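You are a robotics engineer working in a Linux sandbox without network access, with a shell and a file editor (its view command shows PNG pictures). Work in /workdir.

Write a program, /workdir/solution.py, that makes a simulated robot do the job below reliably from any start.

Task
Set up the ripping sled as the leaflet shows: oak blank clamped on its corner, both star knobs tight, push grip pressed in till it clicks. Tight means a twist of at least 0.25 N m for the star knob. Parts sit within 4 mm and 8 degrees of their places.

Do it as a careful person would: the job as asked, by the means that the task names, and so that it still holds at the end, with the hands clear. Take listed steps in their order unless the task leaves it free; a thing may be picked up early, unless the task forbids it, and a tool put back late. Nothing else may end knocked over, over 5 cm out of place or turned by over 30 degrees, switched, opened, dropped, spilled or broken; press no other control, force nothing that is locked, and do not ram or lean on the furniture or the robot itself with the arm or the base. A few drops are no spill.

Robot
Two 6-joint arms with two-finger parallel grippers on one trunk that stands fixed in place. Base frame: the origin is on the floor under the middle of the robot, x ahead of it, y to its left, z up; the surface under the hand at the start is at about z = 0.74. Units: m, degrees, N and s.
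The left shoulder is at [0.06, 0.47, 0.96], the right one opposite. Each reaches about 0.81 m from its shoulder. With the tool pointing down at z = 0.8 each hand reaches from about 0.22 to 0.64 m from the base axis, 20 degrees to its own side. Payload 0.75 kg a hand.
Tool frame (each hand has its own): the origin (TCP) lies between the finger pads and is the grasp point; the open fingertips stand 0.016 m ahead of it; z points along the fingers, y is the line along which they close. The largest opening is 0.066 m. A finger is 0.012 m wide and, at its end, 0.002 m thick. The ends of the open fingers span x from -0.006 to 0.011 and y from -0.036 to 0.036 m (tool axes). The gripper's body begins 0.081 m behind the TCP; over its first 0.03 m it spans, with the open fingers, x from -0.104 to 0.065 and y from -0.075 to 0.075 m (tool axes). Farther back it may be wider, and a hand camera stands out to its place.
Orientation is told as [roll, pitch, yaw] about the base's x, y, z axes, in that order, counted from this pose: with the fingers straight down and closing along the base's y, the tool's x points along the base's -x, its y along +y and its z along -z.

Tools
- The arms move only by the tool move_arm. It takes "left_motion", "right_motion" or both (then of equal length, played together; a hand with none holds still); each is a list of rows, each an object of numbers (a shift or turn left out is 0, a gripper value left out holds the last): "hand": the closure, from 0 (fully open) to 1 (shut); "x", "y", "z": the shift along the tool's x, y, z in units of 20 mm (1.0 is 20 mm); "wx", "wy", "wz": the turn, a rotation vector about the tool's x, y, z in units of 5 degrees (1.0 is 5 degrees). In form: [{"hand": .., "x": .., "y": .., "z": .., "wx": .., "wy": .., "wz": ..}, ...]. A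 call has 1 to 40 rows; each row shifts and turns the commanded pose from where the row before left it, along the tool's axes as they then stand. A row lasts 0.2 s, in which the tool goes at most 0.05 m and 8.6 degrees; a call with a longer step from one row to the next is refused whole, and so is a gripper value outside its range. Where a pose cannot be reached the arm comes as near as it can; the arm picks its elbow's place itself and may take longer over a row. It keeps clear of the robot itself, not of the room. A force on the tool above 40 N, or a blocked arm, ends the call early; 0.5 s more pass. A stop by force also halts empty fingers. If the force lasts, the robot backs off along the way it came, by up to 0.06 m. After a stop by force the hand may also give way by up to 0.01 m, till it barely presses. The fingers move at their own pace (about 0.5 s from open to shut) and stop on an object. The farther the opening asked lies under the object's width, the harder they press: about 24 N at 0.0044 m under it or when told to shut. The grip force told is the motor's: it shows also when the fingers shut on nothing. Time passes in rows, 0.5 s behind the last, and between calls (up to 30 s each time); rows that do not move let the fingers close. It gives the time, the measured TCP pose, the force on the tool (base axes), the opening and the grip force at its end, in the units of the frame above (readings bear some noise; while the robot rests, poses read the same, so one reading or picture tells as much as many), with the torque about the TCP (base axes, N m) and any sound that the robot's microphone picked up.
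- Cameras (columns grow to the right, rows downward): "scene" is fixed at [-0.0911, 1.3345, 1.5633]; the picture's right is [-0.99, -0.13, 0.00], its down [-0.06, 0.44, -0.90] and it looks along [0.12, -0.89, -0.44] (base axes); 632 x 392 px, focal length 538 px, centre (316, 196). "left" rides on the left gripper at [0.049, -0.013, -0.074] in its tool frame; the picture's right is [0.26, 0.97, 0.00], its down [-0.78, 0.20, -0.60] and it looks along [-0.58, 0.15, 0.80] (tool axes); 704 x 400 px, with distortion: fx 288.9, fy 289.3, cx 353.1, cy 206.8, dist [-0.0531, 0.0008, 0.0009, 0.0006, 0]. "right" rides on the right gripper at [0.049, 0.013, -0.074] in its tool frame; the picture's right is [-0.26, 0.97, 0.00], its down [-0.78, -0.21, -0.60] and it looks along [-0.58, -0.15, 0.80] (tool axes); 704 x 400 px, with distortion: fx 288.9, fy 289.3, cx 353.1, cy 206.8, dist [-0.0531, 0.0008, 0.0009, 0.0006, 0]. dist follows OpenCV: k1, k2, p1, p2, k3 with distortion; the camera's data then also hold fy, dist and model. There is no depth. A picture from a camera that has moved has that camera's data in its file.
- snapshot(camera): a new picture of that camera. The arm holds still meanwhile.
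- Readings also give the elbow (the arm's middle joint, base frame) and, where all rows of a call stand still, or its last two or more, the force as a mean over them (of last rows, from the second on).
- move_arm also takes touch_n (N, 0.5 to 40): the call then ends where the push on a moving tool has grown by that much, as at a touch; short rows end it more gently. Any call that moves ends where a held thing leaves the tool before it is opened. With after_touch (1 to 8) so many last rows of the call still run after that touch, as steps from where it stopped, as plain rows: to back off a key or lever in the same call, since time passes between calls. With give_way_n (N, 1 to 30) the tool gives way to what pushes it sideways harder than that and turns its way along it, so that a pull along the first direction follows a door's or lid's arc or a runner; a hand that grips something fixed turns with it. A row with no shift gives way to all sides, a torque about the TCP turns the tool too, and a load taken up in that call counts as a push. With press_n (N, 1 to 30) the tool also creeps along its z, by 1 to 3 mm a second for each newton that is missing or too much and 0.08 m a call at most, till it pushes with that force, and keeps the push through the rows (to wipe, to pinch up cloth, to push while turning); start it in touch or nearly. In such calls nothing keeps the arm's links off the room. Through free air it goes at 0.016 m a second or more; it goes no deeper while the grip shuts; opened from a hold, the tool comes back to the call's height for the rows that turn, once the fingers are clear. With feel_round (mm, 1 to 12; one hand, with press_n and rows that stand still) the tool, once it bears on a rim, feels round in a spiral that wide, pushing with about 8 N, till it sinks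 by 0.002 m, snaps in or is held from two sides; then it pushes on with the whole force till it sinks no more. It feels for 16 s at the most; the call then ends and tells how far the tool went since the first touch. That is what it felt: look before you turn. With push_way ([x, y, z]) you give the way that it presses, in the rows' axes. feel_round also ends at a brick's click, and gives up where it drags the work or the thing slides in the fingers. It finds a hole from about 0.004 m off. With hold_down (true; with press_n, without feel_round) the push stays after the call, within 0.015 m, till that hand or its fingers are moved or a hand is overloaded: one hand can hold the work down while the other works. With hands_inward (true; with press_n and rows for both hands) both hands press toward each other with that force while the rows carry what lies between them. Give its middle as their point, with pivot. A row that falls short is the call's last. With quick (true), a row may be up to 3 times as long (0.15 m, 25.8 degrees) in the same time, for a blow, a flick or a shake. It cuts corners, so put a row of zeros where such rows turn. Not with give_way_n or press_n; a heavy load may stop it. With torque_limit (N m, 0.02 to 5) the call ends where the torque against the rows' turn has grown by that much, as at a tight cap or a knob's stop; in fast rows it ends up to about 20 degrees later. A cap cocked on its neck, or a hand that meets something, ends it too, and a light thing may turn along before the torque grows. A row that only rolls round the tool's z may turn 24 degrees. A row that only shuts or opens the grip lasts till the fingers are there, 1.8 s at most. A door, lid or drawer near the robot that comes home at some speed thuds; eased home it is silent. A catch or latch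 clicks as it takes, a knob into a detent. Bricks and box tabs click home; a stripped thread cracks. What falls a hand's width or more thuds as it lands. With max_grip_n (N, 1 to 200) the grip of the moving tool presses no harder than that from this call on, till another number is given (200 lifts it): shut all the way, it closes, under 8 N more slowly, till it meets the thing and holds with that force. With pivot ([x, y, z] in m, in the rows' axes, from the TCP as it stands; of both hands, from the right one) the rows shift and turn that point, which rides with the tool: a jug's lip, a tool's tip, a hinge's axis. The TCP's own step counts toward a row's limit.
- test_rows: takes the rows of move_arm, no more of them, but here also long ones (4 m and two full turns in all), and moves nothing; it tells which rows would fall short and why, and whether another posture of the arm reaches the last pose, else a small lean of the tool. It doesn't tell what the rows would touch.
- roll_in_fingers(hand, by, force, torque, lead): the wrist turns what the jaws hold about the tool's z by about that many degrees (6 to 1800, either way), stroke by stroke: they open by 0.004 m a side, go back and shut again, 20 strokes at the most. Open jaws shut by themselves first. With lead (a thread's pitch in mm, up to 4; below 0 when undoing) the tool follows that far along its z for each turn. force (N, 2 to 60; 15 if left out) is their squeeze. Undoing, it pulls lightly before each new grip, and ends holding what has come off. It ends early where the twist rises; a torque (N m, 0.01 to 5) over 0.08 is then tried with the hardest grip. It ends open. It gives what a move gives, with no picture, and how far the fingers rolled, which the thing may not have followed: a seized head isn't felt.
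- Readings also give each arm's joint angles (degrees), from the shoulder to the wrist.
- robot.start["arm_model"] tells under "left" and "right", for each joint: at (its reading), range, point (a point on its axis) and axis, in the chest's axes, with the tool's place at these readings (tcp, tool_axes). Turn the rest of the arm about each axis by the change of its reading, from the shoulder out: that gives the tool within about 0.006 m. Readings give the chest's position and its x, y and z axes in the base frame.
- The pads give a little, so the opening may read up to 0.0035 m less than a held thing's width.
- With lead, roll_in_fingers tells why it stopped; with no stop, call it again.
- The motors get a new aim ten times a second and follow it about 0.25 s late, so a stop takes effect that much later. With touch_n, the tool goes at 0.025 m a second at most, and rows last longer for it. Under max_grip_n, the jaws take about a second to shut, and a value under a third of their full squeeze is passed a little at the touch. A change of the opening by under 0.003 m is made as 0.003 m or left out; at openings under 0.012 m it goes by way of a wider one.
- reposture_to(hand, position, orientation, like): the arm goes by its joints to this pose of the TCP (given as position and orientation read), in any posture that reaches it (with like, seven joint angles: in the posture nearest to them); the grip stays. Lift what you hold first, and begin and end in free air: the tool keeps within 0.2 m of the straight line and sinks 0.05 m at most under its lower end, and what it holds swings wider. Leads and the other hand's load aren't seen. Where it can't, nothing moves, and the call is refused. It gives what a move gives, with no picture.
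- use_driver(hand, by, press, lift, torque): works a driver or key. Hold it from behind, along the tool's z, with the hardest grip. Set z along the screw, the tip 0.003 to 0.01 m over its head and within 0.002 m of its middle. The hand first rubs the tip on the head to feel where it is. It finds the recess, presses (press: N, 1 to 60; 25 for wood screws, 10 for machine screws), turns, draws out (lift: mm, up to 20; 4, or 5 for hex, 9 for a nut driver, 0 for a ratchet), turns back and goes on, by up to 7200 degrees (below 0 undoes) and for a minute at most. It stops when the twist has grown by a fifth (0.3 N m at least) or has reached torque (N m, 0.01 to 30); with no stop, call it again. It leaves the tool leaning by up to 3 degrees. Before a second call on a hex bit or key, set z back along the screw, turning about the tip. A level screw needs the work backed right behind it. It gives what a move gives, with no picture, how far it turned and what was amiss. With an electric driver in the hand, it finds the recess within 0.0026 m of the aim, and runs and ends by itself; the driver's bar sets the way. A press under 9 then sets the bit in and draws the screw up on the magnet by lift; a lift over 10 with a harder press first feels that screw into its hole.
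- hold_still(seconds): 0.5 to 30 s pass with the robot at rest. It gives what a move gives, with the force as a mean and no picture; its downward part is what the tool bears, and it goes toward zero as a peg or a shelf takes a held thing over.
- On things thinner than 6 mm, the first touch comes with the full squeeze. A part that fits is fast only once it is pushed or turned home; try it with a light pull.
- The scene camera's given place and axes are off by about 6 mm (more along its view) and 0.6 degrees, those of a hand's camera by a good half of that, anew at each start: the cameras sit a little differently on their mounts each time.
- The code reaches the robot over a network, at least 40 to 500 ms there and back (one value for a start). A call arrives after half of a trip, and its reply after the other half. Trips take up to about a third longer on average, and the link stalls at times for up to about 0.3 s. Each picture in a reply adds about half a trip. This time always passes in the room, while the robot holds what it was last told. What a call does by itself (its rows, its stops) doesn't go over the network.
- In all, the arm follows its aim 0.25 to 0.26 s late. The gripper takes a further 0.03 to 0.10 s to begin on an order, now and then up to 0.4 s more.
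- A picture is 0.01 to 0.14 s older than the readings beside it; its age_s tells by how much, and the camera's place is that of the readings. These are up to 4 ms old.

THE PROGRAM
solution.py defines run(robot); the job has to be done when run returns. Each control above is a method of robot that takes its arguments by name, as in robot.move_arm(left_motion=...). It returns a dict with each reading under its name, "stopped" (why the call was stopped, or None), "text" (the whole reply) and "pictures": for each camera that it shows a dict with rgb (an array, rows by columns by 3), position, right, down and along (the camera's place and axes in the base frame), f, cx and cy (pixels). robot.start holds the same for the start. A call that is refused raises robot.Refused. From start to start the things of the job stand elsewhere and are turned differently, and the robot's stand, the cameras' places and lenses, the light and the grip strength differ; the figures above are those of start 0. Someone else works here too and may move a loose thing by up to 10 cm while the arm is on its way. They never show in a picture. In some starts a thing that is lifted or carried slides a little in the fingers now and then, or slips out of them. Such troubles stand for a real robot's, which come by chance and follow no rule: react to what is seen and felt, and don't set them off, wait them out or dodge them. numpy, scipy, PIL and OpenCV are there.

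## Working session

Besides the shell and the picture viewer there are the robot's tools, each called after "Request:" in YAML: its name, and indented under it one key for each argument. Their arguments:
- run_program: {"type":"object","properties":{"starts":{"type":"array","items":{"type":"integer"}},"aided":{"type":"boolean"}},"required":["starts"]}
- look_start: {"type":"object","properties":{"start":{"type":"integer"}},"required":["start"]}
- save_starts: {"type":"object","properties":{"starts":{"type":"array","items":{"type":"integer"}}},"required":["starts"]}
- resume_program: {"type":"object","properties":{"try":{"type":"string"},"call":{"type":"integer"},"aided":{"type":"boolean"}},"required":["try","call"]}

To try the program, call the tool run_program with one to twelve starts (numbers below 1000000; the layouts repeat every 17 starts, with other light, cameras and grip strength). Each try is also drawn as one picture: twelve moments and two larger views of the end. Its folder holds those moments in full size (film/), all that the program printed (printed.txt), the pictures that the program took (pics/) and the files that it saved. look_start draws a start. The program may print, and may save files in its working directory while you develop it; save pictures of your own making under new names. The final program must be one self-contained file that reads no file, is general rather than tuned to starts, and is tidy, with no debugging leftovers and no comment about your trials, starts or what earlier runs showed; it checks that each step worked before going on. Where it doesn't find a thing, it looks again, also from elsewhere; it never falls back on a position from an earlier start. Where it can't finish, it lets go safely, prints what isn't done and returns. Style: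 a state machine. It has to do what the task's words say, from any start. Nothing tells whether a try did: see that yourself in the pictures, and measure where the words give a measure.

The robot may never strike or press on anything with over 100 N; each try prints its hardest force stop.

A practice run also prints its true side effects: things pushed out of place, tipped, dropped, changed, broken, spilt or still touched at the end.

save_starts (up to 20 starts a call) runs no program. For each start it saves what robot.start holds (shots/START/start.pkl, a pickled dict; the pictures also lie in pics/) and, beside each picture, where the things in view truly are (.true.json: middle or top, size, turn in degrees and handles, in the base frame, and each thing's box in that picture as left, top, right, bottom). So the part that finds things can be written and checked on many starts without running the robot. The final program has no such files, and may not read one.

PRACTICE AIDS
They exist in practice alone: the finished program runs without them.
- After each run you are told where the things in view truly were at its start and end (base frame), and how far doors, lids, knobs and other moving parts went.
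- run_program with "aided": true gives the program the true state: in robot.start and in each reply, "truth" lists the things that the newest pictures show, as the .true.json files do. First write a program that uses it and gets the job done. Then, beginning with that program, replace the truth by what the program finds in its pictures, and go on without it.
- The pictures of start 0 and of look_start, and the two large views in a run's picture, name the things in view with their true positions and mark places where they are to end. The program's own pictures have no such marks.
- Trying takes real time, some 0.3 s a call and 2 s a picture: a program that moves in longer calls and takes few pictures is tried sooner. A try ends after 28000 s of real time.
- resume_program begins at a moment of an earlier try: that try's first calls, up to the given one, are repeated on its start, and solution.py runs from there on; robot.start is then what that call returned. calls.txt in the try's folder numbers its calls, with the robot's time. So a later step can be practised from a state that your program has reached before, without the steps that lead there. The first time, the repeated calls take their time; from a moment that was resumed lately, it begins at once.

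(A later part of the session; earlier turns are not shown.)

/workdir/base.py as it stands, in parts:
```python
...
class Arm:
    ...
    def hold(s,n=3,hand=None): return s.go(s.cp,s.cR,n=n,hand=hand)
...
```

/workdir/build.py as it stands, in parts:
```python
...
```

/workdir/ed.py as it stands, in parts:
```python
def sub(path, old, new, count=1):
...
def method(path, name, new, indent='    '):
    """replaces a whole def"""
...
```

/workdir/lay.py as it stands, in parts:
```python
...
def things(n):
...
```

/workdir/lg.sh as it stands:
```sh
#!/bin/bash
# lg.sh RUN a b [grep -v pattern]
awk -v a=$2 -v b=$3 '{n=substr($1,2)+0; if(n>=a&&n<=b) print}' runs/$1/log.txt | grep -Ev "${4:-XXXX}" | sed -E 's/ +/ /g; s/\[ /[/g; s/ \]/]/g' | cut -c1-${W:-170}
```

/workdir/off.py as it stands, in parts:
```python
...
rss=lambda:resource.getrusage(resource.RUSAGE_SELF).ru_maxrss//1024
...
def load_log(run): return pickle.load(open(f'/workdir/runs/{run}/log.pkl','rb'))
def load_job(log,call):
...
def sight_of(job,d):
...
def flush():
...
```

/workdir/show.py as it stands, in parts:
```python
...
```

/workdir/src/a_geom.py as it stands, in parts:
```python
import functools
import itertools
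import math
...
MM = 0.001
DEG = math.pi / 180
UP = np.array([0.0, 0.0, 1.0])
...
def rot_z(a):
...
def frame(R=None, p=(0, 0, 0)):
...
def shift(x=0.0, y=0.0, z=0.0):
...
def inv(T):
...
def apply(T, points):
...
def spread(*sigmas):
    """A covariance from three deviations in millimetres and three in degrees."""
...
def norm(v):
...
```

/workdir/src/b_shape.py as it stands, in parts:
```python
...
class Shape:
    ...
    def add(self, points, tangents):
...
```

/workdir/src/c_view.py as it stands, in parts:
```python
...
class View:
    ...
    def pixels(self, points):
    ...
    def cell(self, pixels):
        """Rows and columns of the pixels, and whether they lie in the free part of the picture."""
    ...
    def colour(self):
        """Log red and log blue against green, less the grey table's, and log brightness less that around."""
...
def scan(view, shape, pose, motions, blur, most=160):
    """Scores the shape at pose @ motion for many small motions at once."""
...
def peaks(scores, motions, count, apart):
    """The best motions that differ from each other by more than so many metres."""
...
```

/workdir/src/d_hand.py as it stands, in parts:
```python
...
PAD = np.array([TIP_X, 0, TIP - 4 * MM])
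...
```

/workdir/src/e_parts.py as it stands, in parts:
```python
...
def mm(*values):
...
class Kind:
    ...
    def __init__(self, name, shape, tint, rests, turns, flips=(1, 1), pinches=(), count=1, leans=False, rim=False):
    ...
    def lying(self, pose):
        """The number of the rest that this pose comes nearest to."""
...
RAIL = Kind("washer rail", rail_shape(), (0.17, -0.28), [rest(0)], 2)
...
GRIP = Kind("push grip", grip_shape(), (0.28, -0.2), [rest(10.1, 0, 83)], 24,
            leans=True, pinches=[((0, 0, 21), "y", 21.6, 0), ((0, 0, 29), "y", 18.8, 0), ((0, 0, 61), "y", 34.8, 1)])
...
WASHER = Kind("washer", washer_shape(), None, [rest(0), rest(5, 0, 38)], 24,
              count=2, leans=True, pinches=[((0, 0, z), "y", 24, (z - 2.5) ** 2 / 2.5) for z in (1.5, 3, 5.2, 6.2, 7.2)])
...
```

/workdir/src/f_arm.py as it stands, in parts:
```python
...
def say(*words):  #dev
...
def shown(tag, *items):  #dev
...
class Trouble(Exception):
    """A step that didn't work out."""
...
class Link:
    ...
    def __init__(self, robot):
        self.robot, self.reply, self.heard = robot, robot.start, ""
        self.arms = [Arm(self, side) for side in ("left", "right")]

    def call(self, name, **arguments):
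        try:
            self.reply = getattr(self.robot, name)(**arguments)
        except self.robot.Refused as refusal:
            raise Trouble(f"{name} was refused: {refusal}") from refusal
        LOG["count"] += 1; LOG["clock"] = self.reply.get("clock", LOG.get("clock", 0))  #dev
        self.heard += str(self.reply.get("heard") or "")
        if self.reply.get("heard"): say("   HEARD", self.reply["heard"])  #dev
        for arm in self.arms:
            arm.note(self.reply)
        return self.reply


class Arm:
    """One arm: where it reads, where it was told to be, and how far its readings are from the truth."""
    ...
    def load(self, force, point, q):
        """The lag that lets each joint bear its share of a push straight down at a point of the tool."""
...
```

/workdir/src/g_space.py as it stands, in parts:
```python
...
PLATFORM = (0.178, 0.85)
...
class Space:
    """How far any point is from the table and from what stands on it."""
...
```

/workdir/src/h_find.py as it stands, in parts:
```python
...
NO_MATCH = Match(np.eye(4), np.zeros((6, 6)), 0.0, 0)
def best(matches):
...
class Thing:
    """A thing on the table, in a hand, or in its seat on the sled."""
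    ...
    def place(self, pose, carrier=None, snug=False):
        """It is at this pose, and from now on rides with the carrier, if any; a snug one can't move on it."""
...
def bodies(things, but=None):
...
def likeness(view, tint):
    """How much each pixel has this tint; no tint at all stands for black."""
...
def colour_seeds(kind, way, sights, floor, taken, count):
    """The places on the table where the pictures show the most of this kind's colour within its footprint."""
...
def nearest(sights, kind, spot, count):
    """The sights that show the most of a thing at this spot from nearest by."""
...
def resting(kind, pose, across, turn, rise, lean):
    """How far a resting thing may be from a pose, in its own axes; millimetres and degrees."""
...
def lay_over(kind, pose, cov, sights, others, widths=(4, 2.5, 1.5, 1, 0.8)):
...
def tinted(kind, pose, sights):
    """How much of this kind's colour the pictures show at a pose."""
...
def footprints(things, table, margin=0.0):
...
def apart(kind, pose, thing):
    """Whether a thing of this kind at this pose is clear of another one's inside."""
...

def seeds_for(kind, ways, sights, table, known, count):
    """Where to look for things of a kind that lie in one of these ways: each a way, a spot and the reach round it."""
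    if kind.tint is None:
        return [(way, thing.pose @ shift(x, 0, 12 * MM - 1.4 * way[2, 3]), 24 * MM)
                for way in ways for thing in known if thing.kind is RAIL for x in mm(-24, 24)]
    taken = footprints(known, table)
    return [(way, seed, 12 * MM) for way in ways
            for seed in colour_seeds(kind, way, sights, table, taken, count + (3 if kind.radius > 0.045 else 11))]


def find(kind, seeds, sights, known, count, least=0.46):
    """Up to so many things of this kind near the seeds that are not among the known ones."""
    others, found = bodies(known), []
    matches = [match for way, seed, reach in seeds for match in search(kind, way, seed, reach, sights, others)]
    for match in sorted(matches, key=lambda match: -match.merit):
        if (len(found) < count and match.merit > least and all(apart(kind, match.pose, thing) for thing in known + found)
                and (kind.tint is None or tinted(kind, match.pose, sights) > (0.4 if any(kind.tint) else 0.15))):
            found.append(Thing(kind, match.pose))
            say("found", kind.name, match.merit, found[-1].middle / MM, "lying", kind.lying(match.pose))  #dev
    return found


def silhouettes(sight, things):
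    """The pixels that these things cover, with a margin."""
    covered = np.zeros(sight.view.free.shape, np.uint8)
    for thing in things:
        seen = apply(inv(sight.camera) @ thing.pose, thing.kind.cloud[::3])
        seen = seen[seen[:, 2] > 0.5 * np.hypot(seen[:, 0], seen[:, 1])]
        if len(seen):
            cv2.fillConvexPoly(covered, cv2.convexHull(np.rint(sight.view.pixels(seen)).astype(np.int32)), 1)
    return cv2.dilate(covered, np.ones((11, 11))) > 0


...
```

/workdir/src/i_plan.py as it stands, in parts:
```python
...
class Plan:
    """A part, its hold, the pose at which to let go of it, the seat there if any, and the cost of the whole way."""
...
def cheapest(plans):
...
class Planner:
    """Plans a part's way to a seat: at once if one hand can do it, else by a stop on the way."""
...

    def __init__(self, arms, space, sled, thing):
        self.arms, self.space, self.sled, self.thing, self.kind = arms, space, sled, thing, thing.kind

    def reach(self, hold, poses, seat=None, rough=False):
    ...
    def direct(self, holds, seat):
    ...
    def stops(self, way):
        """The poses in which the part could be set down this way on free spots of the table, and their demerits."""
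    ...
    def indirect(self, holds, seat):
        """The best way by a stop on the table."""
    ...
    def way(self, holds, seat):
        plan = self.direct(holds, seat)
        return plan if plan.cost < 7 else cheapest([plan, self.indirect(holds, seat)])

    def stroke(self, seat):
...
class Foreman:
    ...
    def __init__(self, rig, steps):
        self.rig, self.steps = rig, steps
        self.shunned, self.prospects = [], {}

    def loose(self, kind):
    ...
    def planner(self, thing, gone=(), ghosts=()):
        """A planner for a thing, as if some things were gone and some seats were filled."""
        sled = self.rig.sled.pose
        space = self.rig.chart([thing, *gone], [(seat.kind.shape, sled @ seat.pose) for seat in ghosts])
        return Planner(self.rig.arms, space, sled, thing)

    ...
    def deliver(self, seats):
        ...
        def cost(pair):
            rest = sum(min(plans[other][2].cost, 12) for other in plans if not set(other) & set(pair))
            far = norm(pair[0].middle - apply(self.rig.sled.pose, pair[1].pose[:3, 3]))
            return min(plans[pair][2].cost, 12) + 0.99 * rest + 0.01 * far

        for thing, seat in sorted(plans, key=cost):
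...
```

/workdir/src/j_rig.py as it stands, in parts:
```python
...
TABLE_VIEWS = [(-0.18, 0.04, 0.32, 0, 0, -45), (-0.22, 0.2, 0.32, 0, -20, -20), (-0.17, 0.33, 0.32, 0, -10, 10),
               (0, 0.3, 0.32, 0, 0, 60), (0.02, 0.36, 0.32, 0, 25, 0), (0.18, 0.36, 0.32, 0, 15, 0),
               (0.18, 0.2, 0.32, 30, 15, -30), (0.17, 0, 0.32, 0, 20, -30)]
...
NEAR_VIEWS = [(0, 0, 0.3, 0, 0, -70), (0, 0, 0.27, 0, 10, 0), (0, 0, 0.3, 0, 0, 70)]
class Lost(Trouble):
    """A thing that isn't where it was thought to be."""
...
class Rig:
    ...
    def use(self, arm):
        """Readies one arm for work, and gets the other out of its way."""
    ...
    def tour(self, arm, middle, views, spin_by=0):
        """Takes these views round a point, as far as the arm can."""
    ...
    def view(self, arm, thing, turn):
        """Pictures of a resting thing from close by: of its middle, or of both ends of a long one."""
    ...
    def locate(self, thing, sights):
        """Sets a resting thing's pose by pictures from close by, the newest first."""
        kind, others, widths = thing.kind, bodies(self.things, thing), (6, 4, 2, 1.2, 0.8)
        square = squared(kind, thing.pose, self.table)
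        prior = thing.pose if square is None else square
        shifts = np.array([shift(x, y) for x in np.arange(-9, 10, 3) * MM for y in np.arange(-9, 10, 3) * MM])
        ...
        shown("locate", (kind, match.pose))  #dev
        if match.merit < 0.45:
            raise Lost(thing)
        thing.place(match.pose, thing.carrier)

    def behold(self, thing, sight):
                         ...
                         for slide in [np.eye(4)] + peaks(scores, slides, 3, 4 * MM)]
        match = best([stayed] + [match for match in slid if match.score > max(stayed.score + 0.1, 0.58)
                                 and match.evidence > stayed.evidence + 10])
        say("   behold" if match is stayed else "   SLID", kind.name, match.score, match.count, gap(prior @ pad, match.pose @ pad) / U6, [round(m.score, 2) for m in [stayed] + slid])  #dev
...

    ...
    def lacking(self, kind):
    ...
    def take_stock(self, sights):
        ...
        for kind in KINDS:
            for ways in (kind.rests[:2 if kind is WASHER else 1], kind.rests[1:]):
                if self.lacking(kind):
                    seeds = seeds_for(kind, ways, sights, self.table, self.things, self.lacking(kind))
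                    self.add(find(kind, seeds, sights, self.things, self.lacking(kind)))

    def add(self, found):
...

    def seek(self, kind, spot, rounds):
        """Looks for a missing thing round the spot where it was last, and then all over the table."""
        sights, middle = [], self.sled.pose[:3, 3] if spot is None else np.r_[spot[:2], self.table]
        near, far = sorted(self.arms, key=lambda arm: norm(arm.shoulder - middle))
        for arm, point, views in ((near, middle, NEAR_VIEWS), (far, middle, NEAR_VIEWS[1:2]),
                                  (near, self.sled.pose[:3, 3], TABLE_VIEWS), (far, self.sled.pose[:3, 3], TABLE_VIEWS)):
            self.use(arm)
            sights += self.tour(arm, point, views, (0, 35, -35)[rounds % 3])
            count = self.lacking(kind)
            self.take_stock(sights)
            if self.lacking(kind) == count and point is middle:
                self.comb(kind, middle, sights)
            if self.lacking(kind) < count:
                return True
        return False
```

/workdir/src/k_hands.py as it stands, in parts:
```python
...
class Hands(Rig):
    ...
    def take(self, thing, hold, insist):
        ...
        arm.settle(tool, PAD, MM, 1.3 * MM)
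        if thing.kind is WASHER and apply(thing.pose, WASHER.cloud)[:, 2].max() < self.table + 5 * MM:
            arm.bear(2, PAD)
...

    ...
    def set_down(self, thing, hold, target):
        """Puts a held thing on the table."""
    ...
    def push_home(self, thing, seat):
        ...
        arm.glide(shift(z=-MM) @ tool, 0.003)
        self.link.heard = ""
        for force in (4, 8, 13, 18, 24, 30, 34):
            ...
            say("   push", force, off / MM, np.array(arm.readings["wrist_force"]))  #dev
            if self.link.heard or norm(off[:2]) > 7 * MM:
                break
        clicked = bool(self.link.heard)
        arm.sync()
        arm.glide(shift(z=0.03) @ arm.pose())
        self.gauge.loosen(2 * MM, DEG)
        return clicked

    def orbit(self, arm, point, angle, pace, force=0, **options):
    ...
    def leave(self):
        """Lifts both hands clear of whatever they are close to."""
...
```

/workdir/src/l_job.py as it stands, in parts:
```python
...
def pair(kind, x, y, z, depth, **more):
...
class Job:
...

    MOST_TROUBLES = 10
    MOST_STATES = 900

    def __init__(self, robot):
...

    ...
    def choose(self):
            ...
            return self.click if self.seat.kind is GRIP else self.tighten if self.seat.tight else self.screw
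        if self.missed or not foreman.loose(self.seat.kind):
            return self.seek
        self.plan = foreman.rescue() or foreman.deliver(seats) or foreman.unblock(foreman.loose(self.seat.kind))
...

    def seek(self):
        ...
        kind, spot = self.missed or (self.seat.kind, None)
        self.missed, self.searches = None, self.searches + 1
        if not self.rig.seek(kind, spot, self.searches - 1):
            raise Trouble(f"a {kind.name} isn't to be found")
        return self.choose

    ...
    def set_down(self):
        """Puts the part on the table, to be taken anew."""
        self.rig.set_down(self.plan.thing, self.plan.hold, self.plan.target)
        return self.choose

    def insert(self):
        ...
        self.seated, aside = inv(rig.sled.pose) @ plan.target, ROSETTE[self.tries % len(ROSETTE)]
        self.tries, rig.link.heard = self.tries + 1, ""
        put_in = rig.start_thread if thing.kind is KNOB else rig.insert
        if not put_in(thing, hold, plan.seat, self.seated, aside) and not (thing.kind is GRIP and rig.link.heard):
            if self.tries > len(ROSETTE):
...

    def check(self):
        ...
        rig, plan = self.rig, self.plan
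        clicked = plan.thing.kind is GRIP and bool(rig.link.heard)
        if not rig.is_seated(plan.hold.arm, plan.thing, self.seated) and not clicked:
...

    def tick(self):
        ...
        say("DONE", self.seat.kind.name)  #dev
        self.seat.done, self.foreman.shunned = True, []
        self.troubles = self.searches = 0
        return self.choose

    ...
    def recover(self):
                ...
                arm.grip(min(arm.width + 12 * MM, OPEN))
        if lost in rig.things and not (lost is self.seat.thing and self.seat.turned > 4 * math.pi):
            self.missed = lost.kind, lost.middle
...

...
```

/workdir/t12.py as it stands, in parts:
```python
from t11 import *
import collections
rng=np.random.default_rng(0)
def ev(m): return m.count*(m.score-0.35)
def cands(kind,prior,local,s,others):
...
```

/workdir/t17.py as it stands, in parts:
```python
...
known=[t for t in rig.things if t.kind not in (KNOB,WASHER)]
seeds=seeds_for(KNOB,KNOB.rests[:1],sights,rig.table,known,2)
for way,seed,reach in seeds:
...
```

```bash
cd /workdir && cat > e1.py <<'EOF'
from ed import *
# sounds
sub('f_arm','self.robot, self.reply, self.heard = robot, robot.start, ""','self.robot, self.reply, self.clicked = robot, robot.start, False')
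sub('f_arm','''        self.heard += str(self.reply.get("heard") or "")
''','''        self.clicked |= any(sound in str(self.reply.get("heard")) for sound in ("snap", "click"))
''')
sub('k_hands','self.link.heard = ""','self.link.clicked = False')
sub('k_hands','if self.link.heard or norm','if self.link.clicked or norm')
sub('k_hands','''        clicked = bool(self.link.heard)
''','')
sub('k_hands','        return clicked\n','        return self.link.clicked\n')
sub('l_job','self.tries, rig.link.heard = self.tries + 1, ""','self.tries, rig.link.clicked = self.tries + 1, False')
sub('l_job','(thing.kind is GRIP and rig.link.heard)','(thing.kind is GRIP and rig.link.clicked)')
sub('l_job','plan.thing.kind is GRIP and bool(rig.link.heard)','plan.thing.kind is GRIP and rig.link.clicked')
# washer
sub('k_hands','if thing.kind is WASHER and apply(thing.pose, WASHER.cloud)[:, 2].max() < self.table + 5 * MM:','if thing.kind is WASHER and apply(hold.grasp, PAD)[2] > 4.5 * MM:')
# locate
sub('j_rig','''        if match.merit < 0.45:
            raise Lost(thing)
''','''        newest = lay_over(kind, match.pose, spread(1, 1, 1, 1, 1, 1), sights[:1], others, (1.2, 0.8))
        if match.merit < 0.45 or newest.count > 30 and newest.score < 0.3:
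            raise Lost(thing)
''')
sub('j_rig','''        match = best([stayed] + [match for match in slid if match.score > max(stayed.score + 0.1, 0.58)
                                 and match.evidence > stayed.evidence + 10])''','''        least = np.clip(0.58, stayed.score + 0.1, stayed.score + 0.17)
        match = best([stayed] + [match for match in slid if match.score > least and match.evidence > stayed.evidence + 10])''')
# search for fallen things
sub('h_find','''def silhouettes(''','''def lies(kind):
    """The turns in which a thing can lie on level ground, at small steps."""
    step, turns = min(12 * DEG, 7 * MM / kind.radius), []
    for way in kind.rests[:1 if kind is WASHER else None]:
        alike = kind.turns if abs(way[2, 2]) > 0.99 else 1
        turns += [rot_z(yaw) @ way[:3, :3] for yaw in np.arange(0, 2 * math.pi / alike - 0.3 * (alike > 12), step)] or [np.eye(3)]
    return turns


def tumbles(kind):
    """Turns of all sorts."""
    return Rotation.random(500 if kind.round else 3000, random_state=0).as_matrix()


def fallen(kind, turns, spot, reach, sights, ground, propped):
    """The likeliest poses, with their scores, of a thing that lies on the ground within reach of a spot.

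    A propped thing has to lie where the ground is uneven.
    """
    steps, found = np.arange(-reach, reach + MM, 4 * MM), []
    spots = np.array([(spot[0] + x, spot[1] + y, ground.table) for x in steps for y in steps])
    sights = nearest(sights, kind, np.r_[spot[:2], ground.table], 3)
    tints = [cv2.blur(likeness(sight.view, kind.tint), (5, 5)) for sight in sights if kind.tint]
    backs = [inv(sight.camera) for sight in sights]
    for turn in turns if sights else ():
        cloud = (kind.cloud[::len(kind.cloud) // 50] - kind.middle) @ turn.T
        under = ground.heights[Space.cells(spots[:, None] + cloud)]
        middles = spots + np.outer((under - cloud[:, 2]).max(1), UP)
        middles = middles[np.ptp(ground.heights[Space.cells(spots[:, None] + 1.25 * cloud)], axis=1) > 2 * MM] if propped else middles
        if tints:
            cells = [sight.view.cell(sight.view.pixels(apply(back, middles))) for sight, back in zip(sights, backs)]
            shares = [(tint[row, col] - (0.3 if any(kind.tint) else 0.1)) * shown for tint, (row, col, shown) in zip(tints, cells)]
            middles = middles[sum(shares) > 0]
        if len(middles):
            pose = frame(turn, middles.mean(0)) @ shift(*-kind.middle)
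            motions = np.tile(np.eye(4), (len(middles), 1, 1))
            motions[:, :3, 3] = (middles - middles.mean(0)) @ turn
            scores = np.mean([scan(sight.view, kind.shape, back @ pose, motions, 5 if norm(apply(back, spot)) > 0.22 else 9, 60)
                              for sight, back in zip(sights, backs)], 0)
            found += [(scores[k], pose @ motions[k]) for k in np.argsort(-scores)[:1 + 60 // len(turns)]]
    return found


def likeliest(kind, guesses, count, lean, sights, known):
    """The matches, best first, that so many of the best guesses lead to; the thing may lean by so many degrees."""
    others, matches = bodies(known), []
    for pose in peaks(*zip(*guesses), count, 8 * MM) if guesses else ():
        near = nearest(sights, kind, apply(pose, kind.middle), 4)
        match = lay_over(kind, pose, resting(kind, pose, 4, 8, 3, lean), near, others, (6, 4, 2.5, 1.5, 1, 0.8))
        if is_new(kind, match.pose, sights, known):
            matches.append(match)
    return sorted(matches, key=lambda match: -match.merit)


def silhouettes(''')
sub('h_find','''def seeds_for(''','''def is_new(kind, pose, sights, known):
    """Whether there is room at this pose for a thing of this kind, and its colour."""
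    return (all(apart(kind, pose, thing) for thing in known)
            and (kind.tint is None or tinted(kind, pose, sights) > (0.4 if any(kind.tint) else 0.15)))


def seeds_for(''')
sub('h_find','''        if (len(found) < count and match.merit > least and all(apart(kind, match.pose, thing) for thing in known + found)
                and (kind.tint is None or tinted(kind, match.pose, sights) > (0.4 if any(kind.tint) else 0.15))):
''','''        if len(found) < count and match.merit > 0.46 and is_new(kind, match.pose, sights, known + found):
''')
sub('h_find','def find(kind, seeds, sights, known, count, least=0.46):','def find(kind, seeds, sights, known, count):')
sub('j_rig','''            for ways in (kind.rests[:2 if kind is WASHER else 1], kind.rests[1:]):
                if self.lacking(kind):
                    seeds = seeds_for(kind, ways, sights, self.table, self.things, self.lacking(kind))
                    self.add(find(kind, seeds, sights, self.things, self.lacking(kind)))
''','''            seeds = seeds_for(kind, sights, self.table, self.things, self.lacking(kind))
            self.things += find(kind, seeds, sights, self.things, self.lacking(kind))
''')
method('h_find','seeds_for','''
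def seeds_for(kind, sights, table, known, count):
    """Where to look for so many things of a kind as they are laid out: each a way to lie, a spot and the reach round it."""
    if kind is WASHER:
        return [(way, thing.pose @ shift(x, 0, 12 * MM - 1.4 * way[2, 3]), 24 * MM)
                for way in kind.rests for thing in known if thing.kind is RAIL for x in mm(-24, 24)]
    way, taken = kind.rests[0], footprints(known, table)
    return [(way, seed, 12 * MM) for seed in colour_seeds(kind, way, sights, table, taken, count + (3 if kind.radius > 0.045 else 11))]
''',indent='')
method('j_rig','add','')
method('j_rig','comb','''
    def ground(self):
        """The table with the known things on it."""
        return Space(self.table, np.zeros_like(self.clutter), self.bare, bodies(self.things))

    def suspects(self, kind, spot, reach, sights):
        """The places within so far of a spot where the pictures hint at a thing of this kind, the likeliest first."""
        ground, turns, guesses, places = self.ground(), lies(kind), [], []
        for x, y in itertools.product(np.arange(-12, 13) * 0.1, repeat=2):
            tile = spot + [x, y, 0]
            if math.hypot(x, y) <= reach and tile[0] > PLATFORM[0] and min(norm(tile - arm.shoulder) for arm in self.arms) < 0.86:
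                guesses += fallen(kind, turns, tile, 48 * MM, sights, ground, False)

        def promise(match):
            middle = apply(match.pose, kind.middle)
            return match.merit - 0.4 * min(norm(middle - spot), 0.3) - 0.1 * (self.clutter[Space.cells(middle)] > 0)

        for match in sorted(likeliest(kind, guesses, 40, 7, sights, self.things), key=promise, reverse=True):
            middle = apply(match.pose, kind.middle)
            if match.merit > 0.42 and all(norm(middle - place) > 0.025 for place in places):
                say("   suspect", match.merit, middle / MM, "lying", kind.lying(match.pose))  #dev
                places.append(middle)
        return places

    def examine(self, kind, spot, reach, least):
        """Looks from close by for a thing of this kind within so far of a spot, however it lies; tells if it is there."""
        arm = min(self.arms, key=lambda arm: norm(arm.shoulder - spot))
        self.use(arm)
        sights = self.tour(arm, spot, [(0, 0, 0.15 + kind.radius, 0, 10, roll) for roll in (-75, 0, 75)])
        ground, match = self.ground(), NO_MATCH
        for turns, propped in ((lies(kind), False), (tumbles(kind), True)):
            if match.merit < 0.64:
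                guesses = fallen(kind, turns, spot, reach, sights, ground, propped)
                match = best([match] + likeliest(kind, guesses, 40 if propped else 12, 10 if propped else 5, sights, self.things))
                say("   examined", propped, match.merit, apply(match.pose, kind.middle) / MM, "lying", kind.lying(match.pose), "up", match.pose[2, :3])  #dev
        if sights: shown("examine", (kind, match.pose))  #dev
        if match.merit > least:
            self.things.append(Thing(kind, match.pose))
            self.clutter[footprints(self.things[-1:], self.table, 0.015)] = 0
        return match.merit > least
''')
method('j_rig','seek','''
    def seek(self, kind, spot, rounds):
        """Looks for a missing thing round the spot where it was last, and then all over the table; less choosy each round."""
        sights, seen, least, sled = [], [], max(0.56 - 0.04 * rounds, 0.46), self.sled.pose[:3, 3]
        spot = np.r_[(sled if spot is None else spot)[:2], self.table]
        near, far = sorted(self.arms, key=lambda arm: norm(arm.shoulder - spot))
        for arms, point, views, reach in (([near], spot, NEAR_VIEWS, 0.15), ([far], spot, NEAR_VIEWS, 0.25),
                                          ([near, far], sled, TABLE_VIEWS, 1.2)):
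            for arm in arms:
                self.use(arm)
                sights += self.tour(arm, point, views, (0, 35, -35)[rounds % 3])
            places = [place for place in self.suspects(kind, spot, reach, sights)
                      if all(norm(place - other) > 0.025 for other in seen)][:4 if point is sled else 2]
            if any(self.examine(kind, place, 28 * MM, least) for place in places):
                return True
            if not seen and self.examine(kind, spot, 72 * MM, least):
                return True
            seen += places + [spot]
        return False
''')
EOF
./py e1.py && ./py lint.py; cat lint.py | head -30
```

```text
unused ['persistent_load', 'os', 'rebuild', 'wrap', 'rays', 'persistent_id']
unknown attrs ['BINS', 'CELL', 'FAR', 'LAYER', 'LIFT', 'MOST_STATES', 'MOST_TROUBLES', 'SCATTER', 'X']
long lines [629]
"""crude check: undefined global names and unused top-level names/methods in solution.py"""
import ast,builtins,re,sys,symtable
s=open('/workdir/solution.py').read(); t=symtable.symtable(s,'s','exec'); top={x.get_name() for x in t.get_symbols() if x.is_assigned() or x.is_imported() or x.is_namespace()}
def walk(t):
    for x in t.get_symbols():
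        if x.is_global() and x.is_referenced() and x.get_name() not in top and not hasattr(builtins,x.get_name()): print('undefined',x.get_name(),'in',t.get_name())
    for c in t.get_children(): walk(c)
walk(t)
tree=ast.parse(s); defs={n.name for n in ast.walk(tree) if isinstance(n,(ast.FunctionDef,ast.ClassDef))}|top
print('unused',[d for d in defs if len(re.findall(r'\b'+d+r'\b',s))<2])
stored={n.attr for n in ast.walk(tree) if isinstance(n,ast.Attribute) and isinstance(n.ctx,ast.Store)}|defs
print('unknown attrs',sorted({n.attr for n in ast.walk(tree) if isinstance(n,ast.Attribute) and isinstance(n.value,(ast.Name,ast.Attribute)) and getattr(n.value,'id',getattr(n.value,'attr','')) in('self','arm','rig','thing','hold','plan','seat','kind','sight','gauge','link','foreman','planner','space') and n.attr not in stored}))
print('long lines',[i+1 for i,l in enumerate(s.split('\n')) if len(l)>130 and not l.endswith('#dev')])
```

```bash
cd /workdir && cat > e1.py <<'EOF'
from ed import *
sub('h_find','np.arange(0, 2 * math.pi / alike - 0.3 * (alike > 12), step)] or [np.eye(3)]','np.arange(0, (360 / alike - 4) * DEG, step)]')
# toll on stops, priority for what lies on the sled
sub('i_plan','''    def __init__(self, arms, space, sled, thing):
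        self.arms, self.space, self.sled, self.thing, self.kind = arms, space, sled, thing, thing.kind
''','''    def __init__(self, arms, space, sled, thing, toll=0):
        self.arms, self.space, self.sled, self.thing, self.kind, self.toll = arms, space, sled, thing, thing.kind, toll
''')
sub('i_plan','''        plan = self.direct(holds, seat)
        return plan if plan.cost < 7 else cheapest([plan, self.indirect(holds, seat)])
''','''        """The best way; one by a stop has to be better by the toll."""
        plan = self.direct(holds, seat)
        other = Plan() if plan.cost < 7 + self.toll else self.indirect(holds, seat)
        return other if other.cost + self.toll < plan.cost else plan
''')
sub('i_plan','return Planner(self.rig.arms, space, sled, thing)','return Planner(self.rig.arms, space, sled, thing, 2 * self.stops[thing.kind])')
sub('i_plan','self.shunned, self.prospects = [], {}','self.shunned, self.prospects, self.stops = [], {}, collections.Counter()')
sub('a_geom','import functools\n','import collections\nimport functools\n')
sub('i_plan','''            return min(plans[pair][2].cost, 12) + 0.99 * rest + 0.01 * far
''','''            astray = (np.abs(apply(inv(self.rig.sled.pose), pair[0].middle)[:2]) < mm(65, 150)).all()
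            return min(plans[pair][2].cost, 12) + 0.99 * rest + 0.01 * far - 24 * astray
''')
sub('l_job','''        self.rig.set_down(self.plan.thing, self.plan.hold, self.plan.target)
''','''        self.foreman.stops[self.plan.thing.kind] += 1
        self.rig.set_down(self.plan.thing, self.plan.hold, self.plan.target)
''')
sub('l_job','''        self.seat.done, self.foreman.shunned = True, []
''','''        self.seat.done, self.foreman.shunned, self.foreman.stops[self.seat.kind] = True, [], 0
''')
sub('l_job','''        if self.missed or not foreman.loose(self.seat.kind):
''','''        if foreman.stops[self.seat.kind] > self.MOST_STOPS:
            self.trouble = f"no hand gets the {self.seat.kind.name} to its seat"
            return None
        if self.missed or not foreman.loose(self.seat.kind):
''')
sub('l_job','    MOST_STATES = 900\n','    MOST_STOPS = 12\n    MOST_STATES = 900\n')
sub('l_job','''        if lost in rig.things and not (''','''        if lost is self.plan.thing and self.plan.seat and lost.carrier in rig.arms:
            if norm((lost.pose - self.plan.target)[:2, 3]) < 0.02:
                lost.place(lost.pose)
                self.seat, self.seated = self.plan.seat, inv(rig.sled.pose) @ self.plan.target
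                rig.leave()
                return self.check
        if lost in rig.things and not (''')
sub('l_job','''        if lost is self.plan.thing and self.plan.seat and''','''        if lost and lost is self.plan.thing and self.plan.seat and''')
sub('l_job','''        self.missed, self.searches = None, self.searches + 1
        if not self.rig.seek(kind, spot, self.searches - 1):
            raise Trouble(f"a {kind.name} isn't to be found")
''','''        if not self.rig.seek(kind, spot, self.searches):
            self.searches += 1
            raise Trouble(f"a {kind.name} isn't to be found")
        self.missed = None
''')
EOF
./py e1.py && cat > x7.py <<'EOF'
import random  #dev
CHAOS = {}  #dev
plain_play = Arm.play  #dev
def chaos_play(self, aims, hand=None, **options):  #dev
    import sys  #dev
    names = [sys._getframe(k).f_code.co_name for k in range(1, 5)]  #dev
    where = "hover" if "hover" in names and "travel" in names else "enter" if names[:3] == ["follow", "glide", "enter"] else None  #dev
    if where and self.hand > 0.9 and len(aims) > 2:  #dev
        rng = CHAOS.setdefault("rng", random.Random(int(abs(self.shoulder.sum() + self.q.sum()) * 1e6)))  #dev
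        thing = next(sys._getframe(k).f_locals["thing"] for k in range(1, 5) if sys._getframe(k).f_code.co_name == where)  #dev
        if CHAOS.get(thing.kind.name, 0) < thing.kind.count and rng.random() < (0.45 if where == "hover" else 0.08):  #dev
            CHAOS[thing.kind.name] = CHAOS.get(thing.kind.name, 0) + 1  #dev
            plain_play(self, aims[:rng.randint(1, len(aims))])  #dev
            plain_play(self, [self.aim] * 5, hand=0.0); plain_play(self, [self.aim] * 5, hand=1.0)  #dev
            say("CHAOS", where, thing.kind.name, thing.middle / MM)  #dev
            raise Trouble("test drop")  #dev
    return plain_play(self, aims, hand, **options)  #dev
Arm.play = chaos_play  #dev
EOF
python build.py z x7.py && ./py lint.py; cat > t25.py <<'EOF'
"""offline suspects: t25.py RUN call kind npics reach"""
from off import *
log=load_log(sys.argv[1]); n=int(sys.argv[2]); job=load_job(log,n); rig=job.rig
kind,spot=job.missed or (job.seat.kind,rig.sled.pose[:3,3]); spot=np.r_[spot[:2],rig.table]; print(kind.name,spot/MM)
sights=[sight_of(job,d) for d in [d for d in log['pics'] if d['n']>n][:int(sys.argv[3])]]; del log
t0=time.process_time(); rig.suspects(kind,spot,float(sys.argv[4]),sights); flush(); print('cpu',round(time.process_time()-t0,1),'rss',rss())
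EOF
grep -H "SEEK" runs/022*/log.txt
```

```text
unused ['rebuild', 'rays', 'os', 'persistent_id', 'wrap', 'persistent_load']
unknown attrs ['BINS', 'CELL', 'FAR', 'LAYER', 'LIFT', 'MOST_STATES', 'MOST_STOPS', 'MOST_TROUBLES', 'SCATTER', 'X']
long lines [630, 1304, 1346, 1349]
runs/022_start127/log.txt:[496] SEEK t 846
runs/022_start127/log.txt:[867] SEEK t 1521
runs/022_start127/log.txt:[917] SEEK t 1638
runs/022_start127/log.txt:[935] SEEK t 1690
runs/022_start127/log.txt:[984] SEEK t 1813
runs/022_start131/log.txt:[421] SEEK t 637
runs/022_start132/log.txt:[156] SEEK t 299
runs/022_start132/log.txt:[489] SEEK t 831
runs/022_start133/log.txt:[72] SEEK t 164
runs/022_start134/log.txt:[75] SEEK t 156
runs/022_start134/log.txt:[114] SEEK t 211
runs/022_start134/log.txt:[1117] SEEK t 1855
runs/022_start134/log.txt:[1544] SEEK t 2502
runs/022_start134/log.txt:[1553] SEEK t 2520
runs/022_start134/log.txt:[2327] SEEK t 3588
runs/022_start134/log.txt:[2471] SEEK t 3798
runs/022_start134/log.txt:[2484] SEEK t 3820
runs/022_start134/log.txt:[2497] SEEK t 3851
runs/022_start134/log.txt:[2547] SEEK t 3939
runs/022_start134/log.txt:[2597] SEEK t 4024
runs/022_start134/log.txt:[2615] SEEK t 4063
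runs/022_start134/log.txt:[2664] SEEK t 4150
runs/022_start135/log.txt:[491] SEEK t 967
```

```bash
cd /workdir && for a in "022_start127 867 16 1.2" "022_start131 421 3 0.15" "022_start132 156 3 .15" "022_start132 489 3 .15" "022_start133 72 3 .15" "022_start134 75 3 .15" "022_start134 1117 3 .15" "022_start134 1544 3 .15" "022_start134 2471 3 .15" "022_start134 2497 20 1.2" "022_start135 491 3 .15"; do echo "== $a"; ./py t25.py $a; done 2>&1 | cut -c1-150
```

```text
== 022_start127 867 16 1.2
star knob [494.1  29.9 740.6]
[0]    suspect 0.68 [ 333.2 -312.1  751.3] lying 0
[0]    suspect 0.54 [ 829.3 -439.3  757.9] lying 2
[0]    suspect 0.44 [603.6 438.2 745.3] lying 3
[0]    suspect 0.44 [704.1 945.1 758.5] lying 1
[0]    suspect 0.44 [724.9 961.6 751.2] lying 3
[0]    suspect 0.43 [ 224.2 -619.   759.6] lying 2
[0]    suspect 0.47 [540.4 573.9 743.2] lying 3
[0]    suspect 0.47 [604.5 508.2 741.8] lying 3
cpu 25.4 rss 276
== 022_start131 421 3 0.15
clamp bar [570.1  99.4 739.6]
[0]    suspect 0.80 [593.1  43.3 747.1] lying 0
cpu 5.3 rss 220
== 022_start132 156 3 .15
vee block [400.4 126.3 740. ]
[0]    suspect 0.83 [448.3 157.  755.8] lying 0
[0]    suspect 0.44 [441.    1.8 800.8] lying 2
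cpu 5.1 rss 227
== 022_start132 489 3 .15
heel post [525.6 -10.3 740. ]

cpu 3.8 rss 226
== 022_start133 72 3 .15
vee block [325.2 407.9 739.1]
[0]    suspect 0.67 [354.7 393.9 757.1] lying 2
cpu 4.8 rss 224
== 022_start134 75 3 .15
vee block [561.3 191.7 740.1]
[0]    suspect 0.77 [505.1 195.8 759. ] lying 2
cpu 4.6 rss 277
== 022_start134 1117 3 .15
vee block [373.7 -49.9 740.1]
[0]    suspect 0.67 [375.9 -53.1 759.1] lying 2
cpu 5.1 rss 277
== 022_start134 1544 3 .15
washer [ 413.1 -252.8  740.1]
[0]    suspect 0.78 [ 419.  -346.2  742. ] lying 0
cpu 1.8 rss 274
== 022_start134 2471 3 .15
washer [347.    2.1 740.1]
[0]    suspect 0.91 [349.1   1.2 741.5] lying 0
[0]    suspect 0.52 [483.1 -87.9 837.4] lying 0
cpu 1.7 rss 274
== 022_start134 2497 20 1.2
washer [ 454.4 -306.8  740.1]
[0]    suspect 0.89 [349.2   1.5 742. ] lying 0
[0]    suspect 0.78 [615.5 821.7 741.5] lying 1
[0]    suspect 0.63 [809.  822.2 739.2] lying 0
[0]    suspect 0.62 [671.7 827.9 737.2] lying 0
[0]    suspect 0.56 [622.9 718.8 742.6] lying 0
[0]    suspect 0.52 [680.1 464.4 739.5] lying 0
[0]    suspect 0.62 [596.4 446.2 740. ] lying 0
[0]    suspect 0.56 [596.  380.  739.2] lying 0
[0]    suspect 0.55 [598.5 514.2 740.1] lying 0
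[0]    suspect 0.55 [671.5 725.5 739.3] lying 0
[0]    suspect 0.52 [676.7 389.6 745. ] lying 0
[0]    suspect 0.52 [533.3 380.3 740.8] lying 0
cpu 5.4 rss 319
== 022_start135 491 3 .15
clamp bar [406.9 460.6 738.4]
[0]    suspect 0.82 [414.4 543.6 746.4] lying 0
cpu 5.5 rss 225
```

```bash
cd /workdir && W=170 ./lg.sh 022_start132 484 512 | head -20;  ./py - <<'EOF'
import pickle
l=pickle.load(open('/workdir/runs/022_start132/log.pkl','rb'))
print([d['n'] for d in l['pics'] if 484<d['n']<520])
EOF
./py show.py 022_start132 492,494,496,498,500,502,504 3 1 "(0,0,704,400)"
```

```text
[487] SEATED? heel post 0.05 640 [-0.7 -0.7 0. 0.1 -0.4 0.] free 0.11 [-6.6 0.1 5.1 2.1 2.2 -0.7]
[487] TROUBLE the heel post isn't where it was
[487] RECOVER t 829
[489] CHOOSE t 831
[489] SEEK t 831
[496] found heel post 0.65 [732.9 -243.3 750.7] lying 1
[496] CHOOSE t 841
[496] PLAN heel post [732.9 -243.3 750.7] right tilt 36 ~ 36 pad [0. 0. 28.] cost 18.93 to [342.6 131.3 751.]
[496] FETCH t 841
[499] locate heel post 0.69 250 [-0.2 -0.1 0.2 -0.6 0. -0.]
[502] askew 0.65 0.66 [-0.4 0.1 0.1 0. 0.5 0.]
[502] locate heel post 0.65 447 [0. 0.1 0.2 0. 0.1 0.]
[503] settled [-0.3 0.1 -0.1 -0.2 0. 0.] 0
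[504] grip 20.30 of 22.00 tool moved [1.6 1.7 0.3 -0.4 0.4 0.]
[505] CARRY t 862
[508] behold heel post 0.72 154 [1. 0.2 0.1 0.5 -0. -0.7] [0.72, 0.72, 0.69, 0.69]
[508] SET_DOWN t 874
[509] settled [0.1 1.1 2.7 0.1 -0.1 -0.] 0
[511] lower [1. 0.6 0.1] [0.3 0.1 0.2] [0.1 1.2 1. 0.3 0.1 0.]
[485, 487, 492, 494, 496, 499, 502, 508]
```

View /workdir/v/a.png

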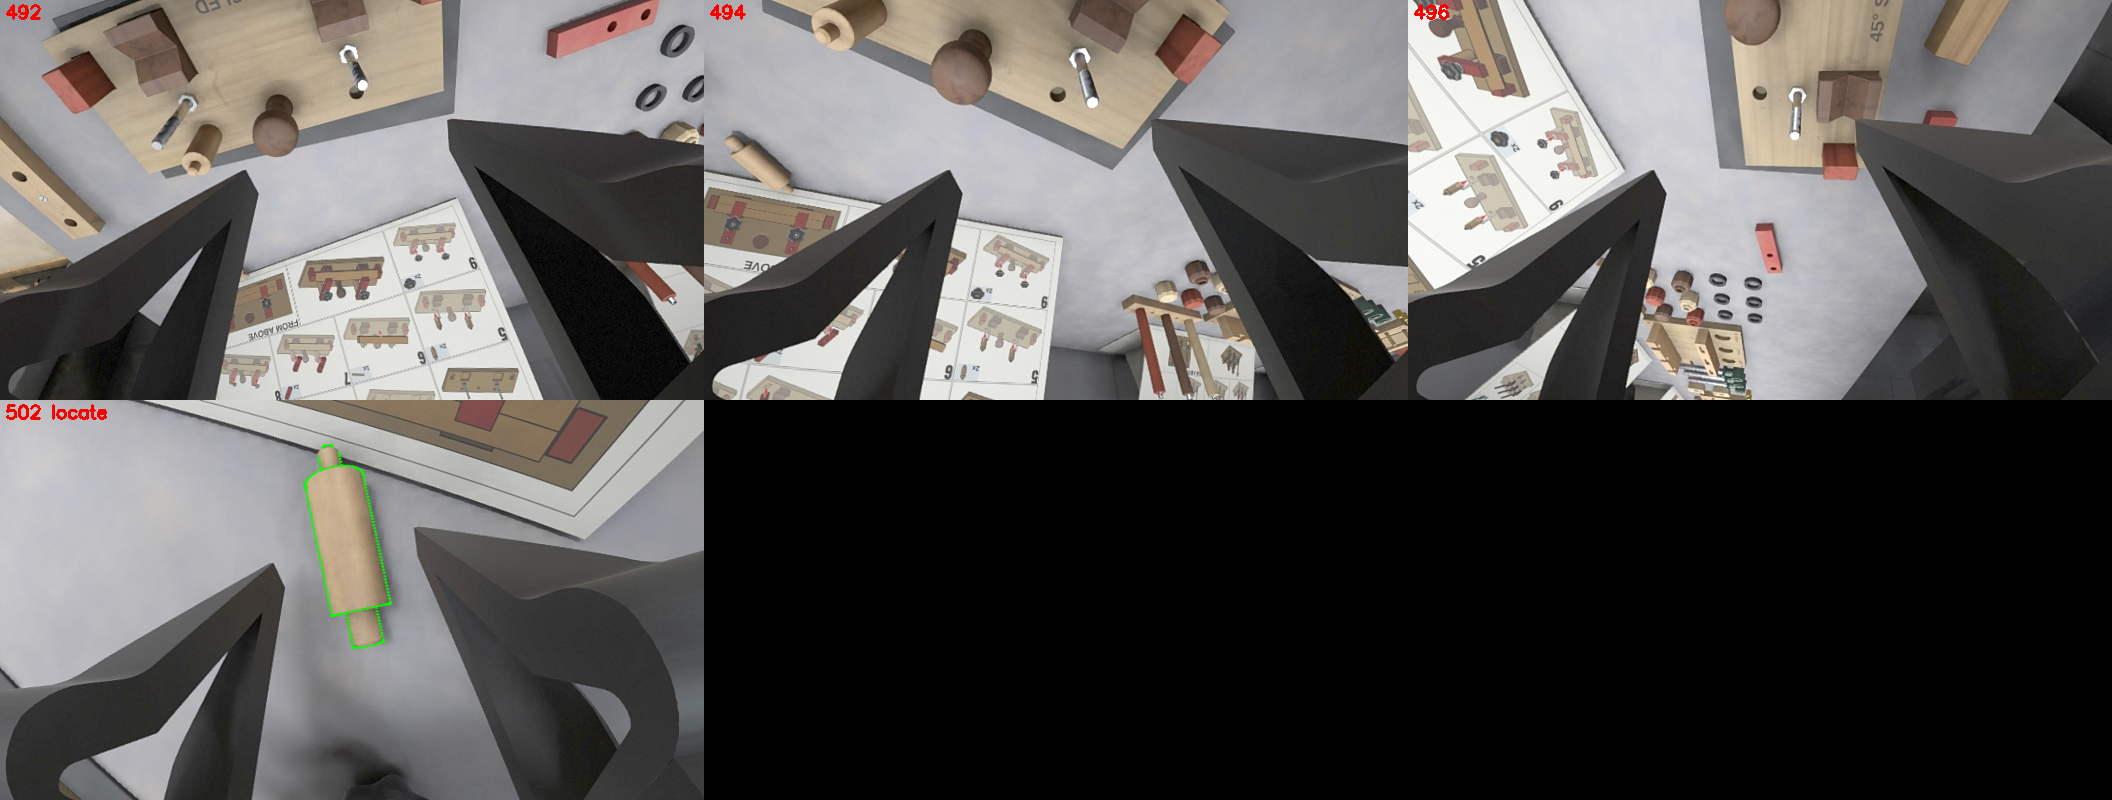

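```bash
cd /workdir && cat > e1.py <<'EOF'
from ed import *
sub('j_rig','([far], spot, NEAR_VIEWS, 0.25)','([far], spot, NEAR_VIEWS, 0.45)')
sub('l_job','''        if foreman.stops[self.seat.kind] > self.MOST_STOPS:
            self.trouble = f"no hand gets the {self.seat.kind.name} to its seat"
            return None
''','''        if foreman.stops[self.seat.kind] > self.MOST_STOPS:
            self.trouble = f"no hand gets the {self.seat.kind.name} to its seat"
            return None
        if self.searches >= self.MOST_SEARCHES:
            return None
''')
sub('l_job','    MOST_STOPS = 12\n','    MOST_SEARCHES = 3\n    MOST_STOPS = 12\n')
EOF
./py e1.py && python build.py z x7.py && ./py lint.py
```

```text
unused ['persistent_load', 'rays', 'os', 'wrap', 'rebuild', 'persistent_id']
unknown attrs ['BINS', 'CELL', 'FAR', 'LAYER', 'LIFT', 'MOST_SEARCHES', 'MOST_STATES', 'MOST_STOPS', 'MOST_TROUBLES', 'SCATTER', 'X']
long lines [630, 1304, 1346, 1349]
```

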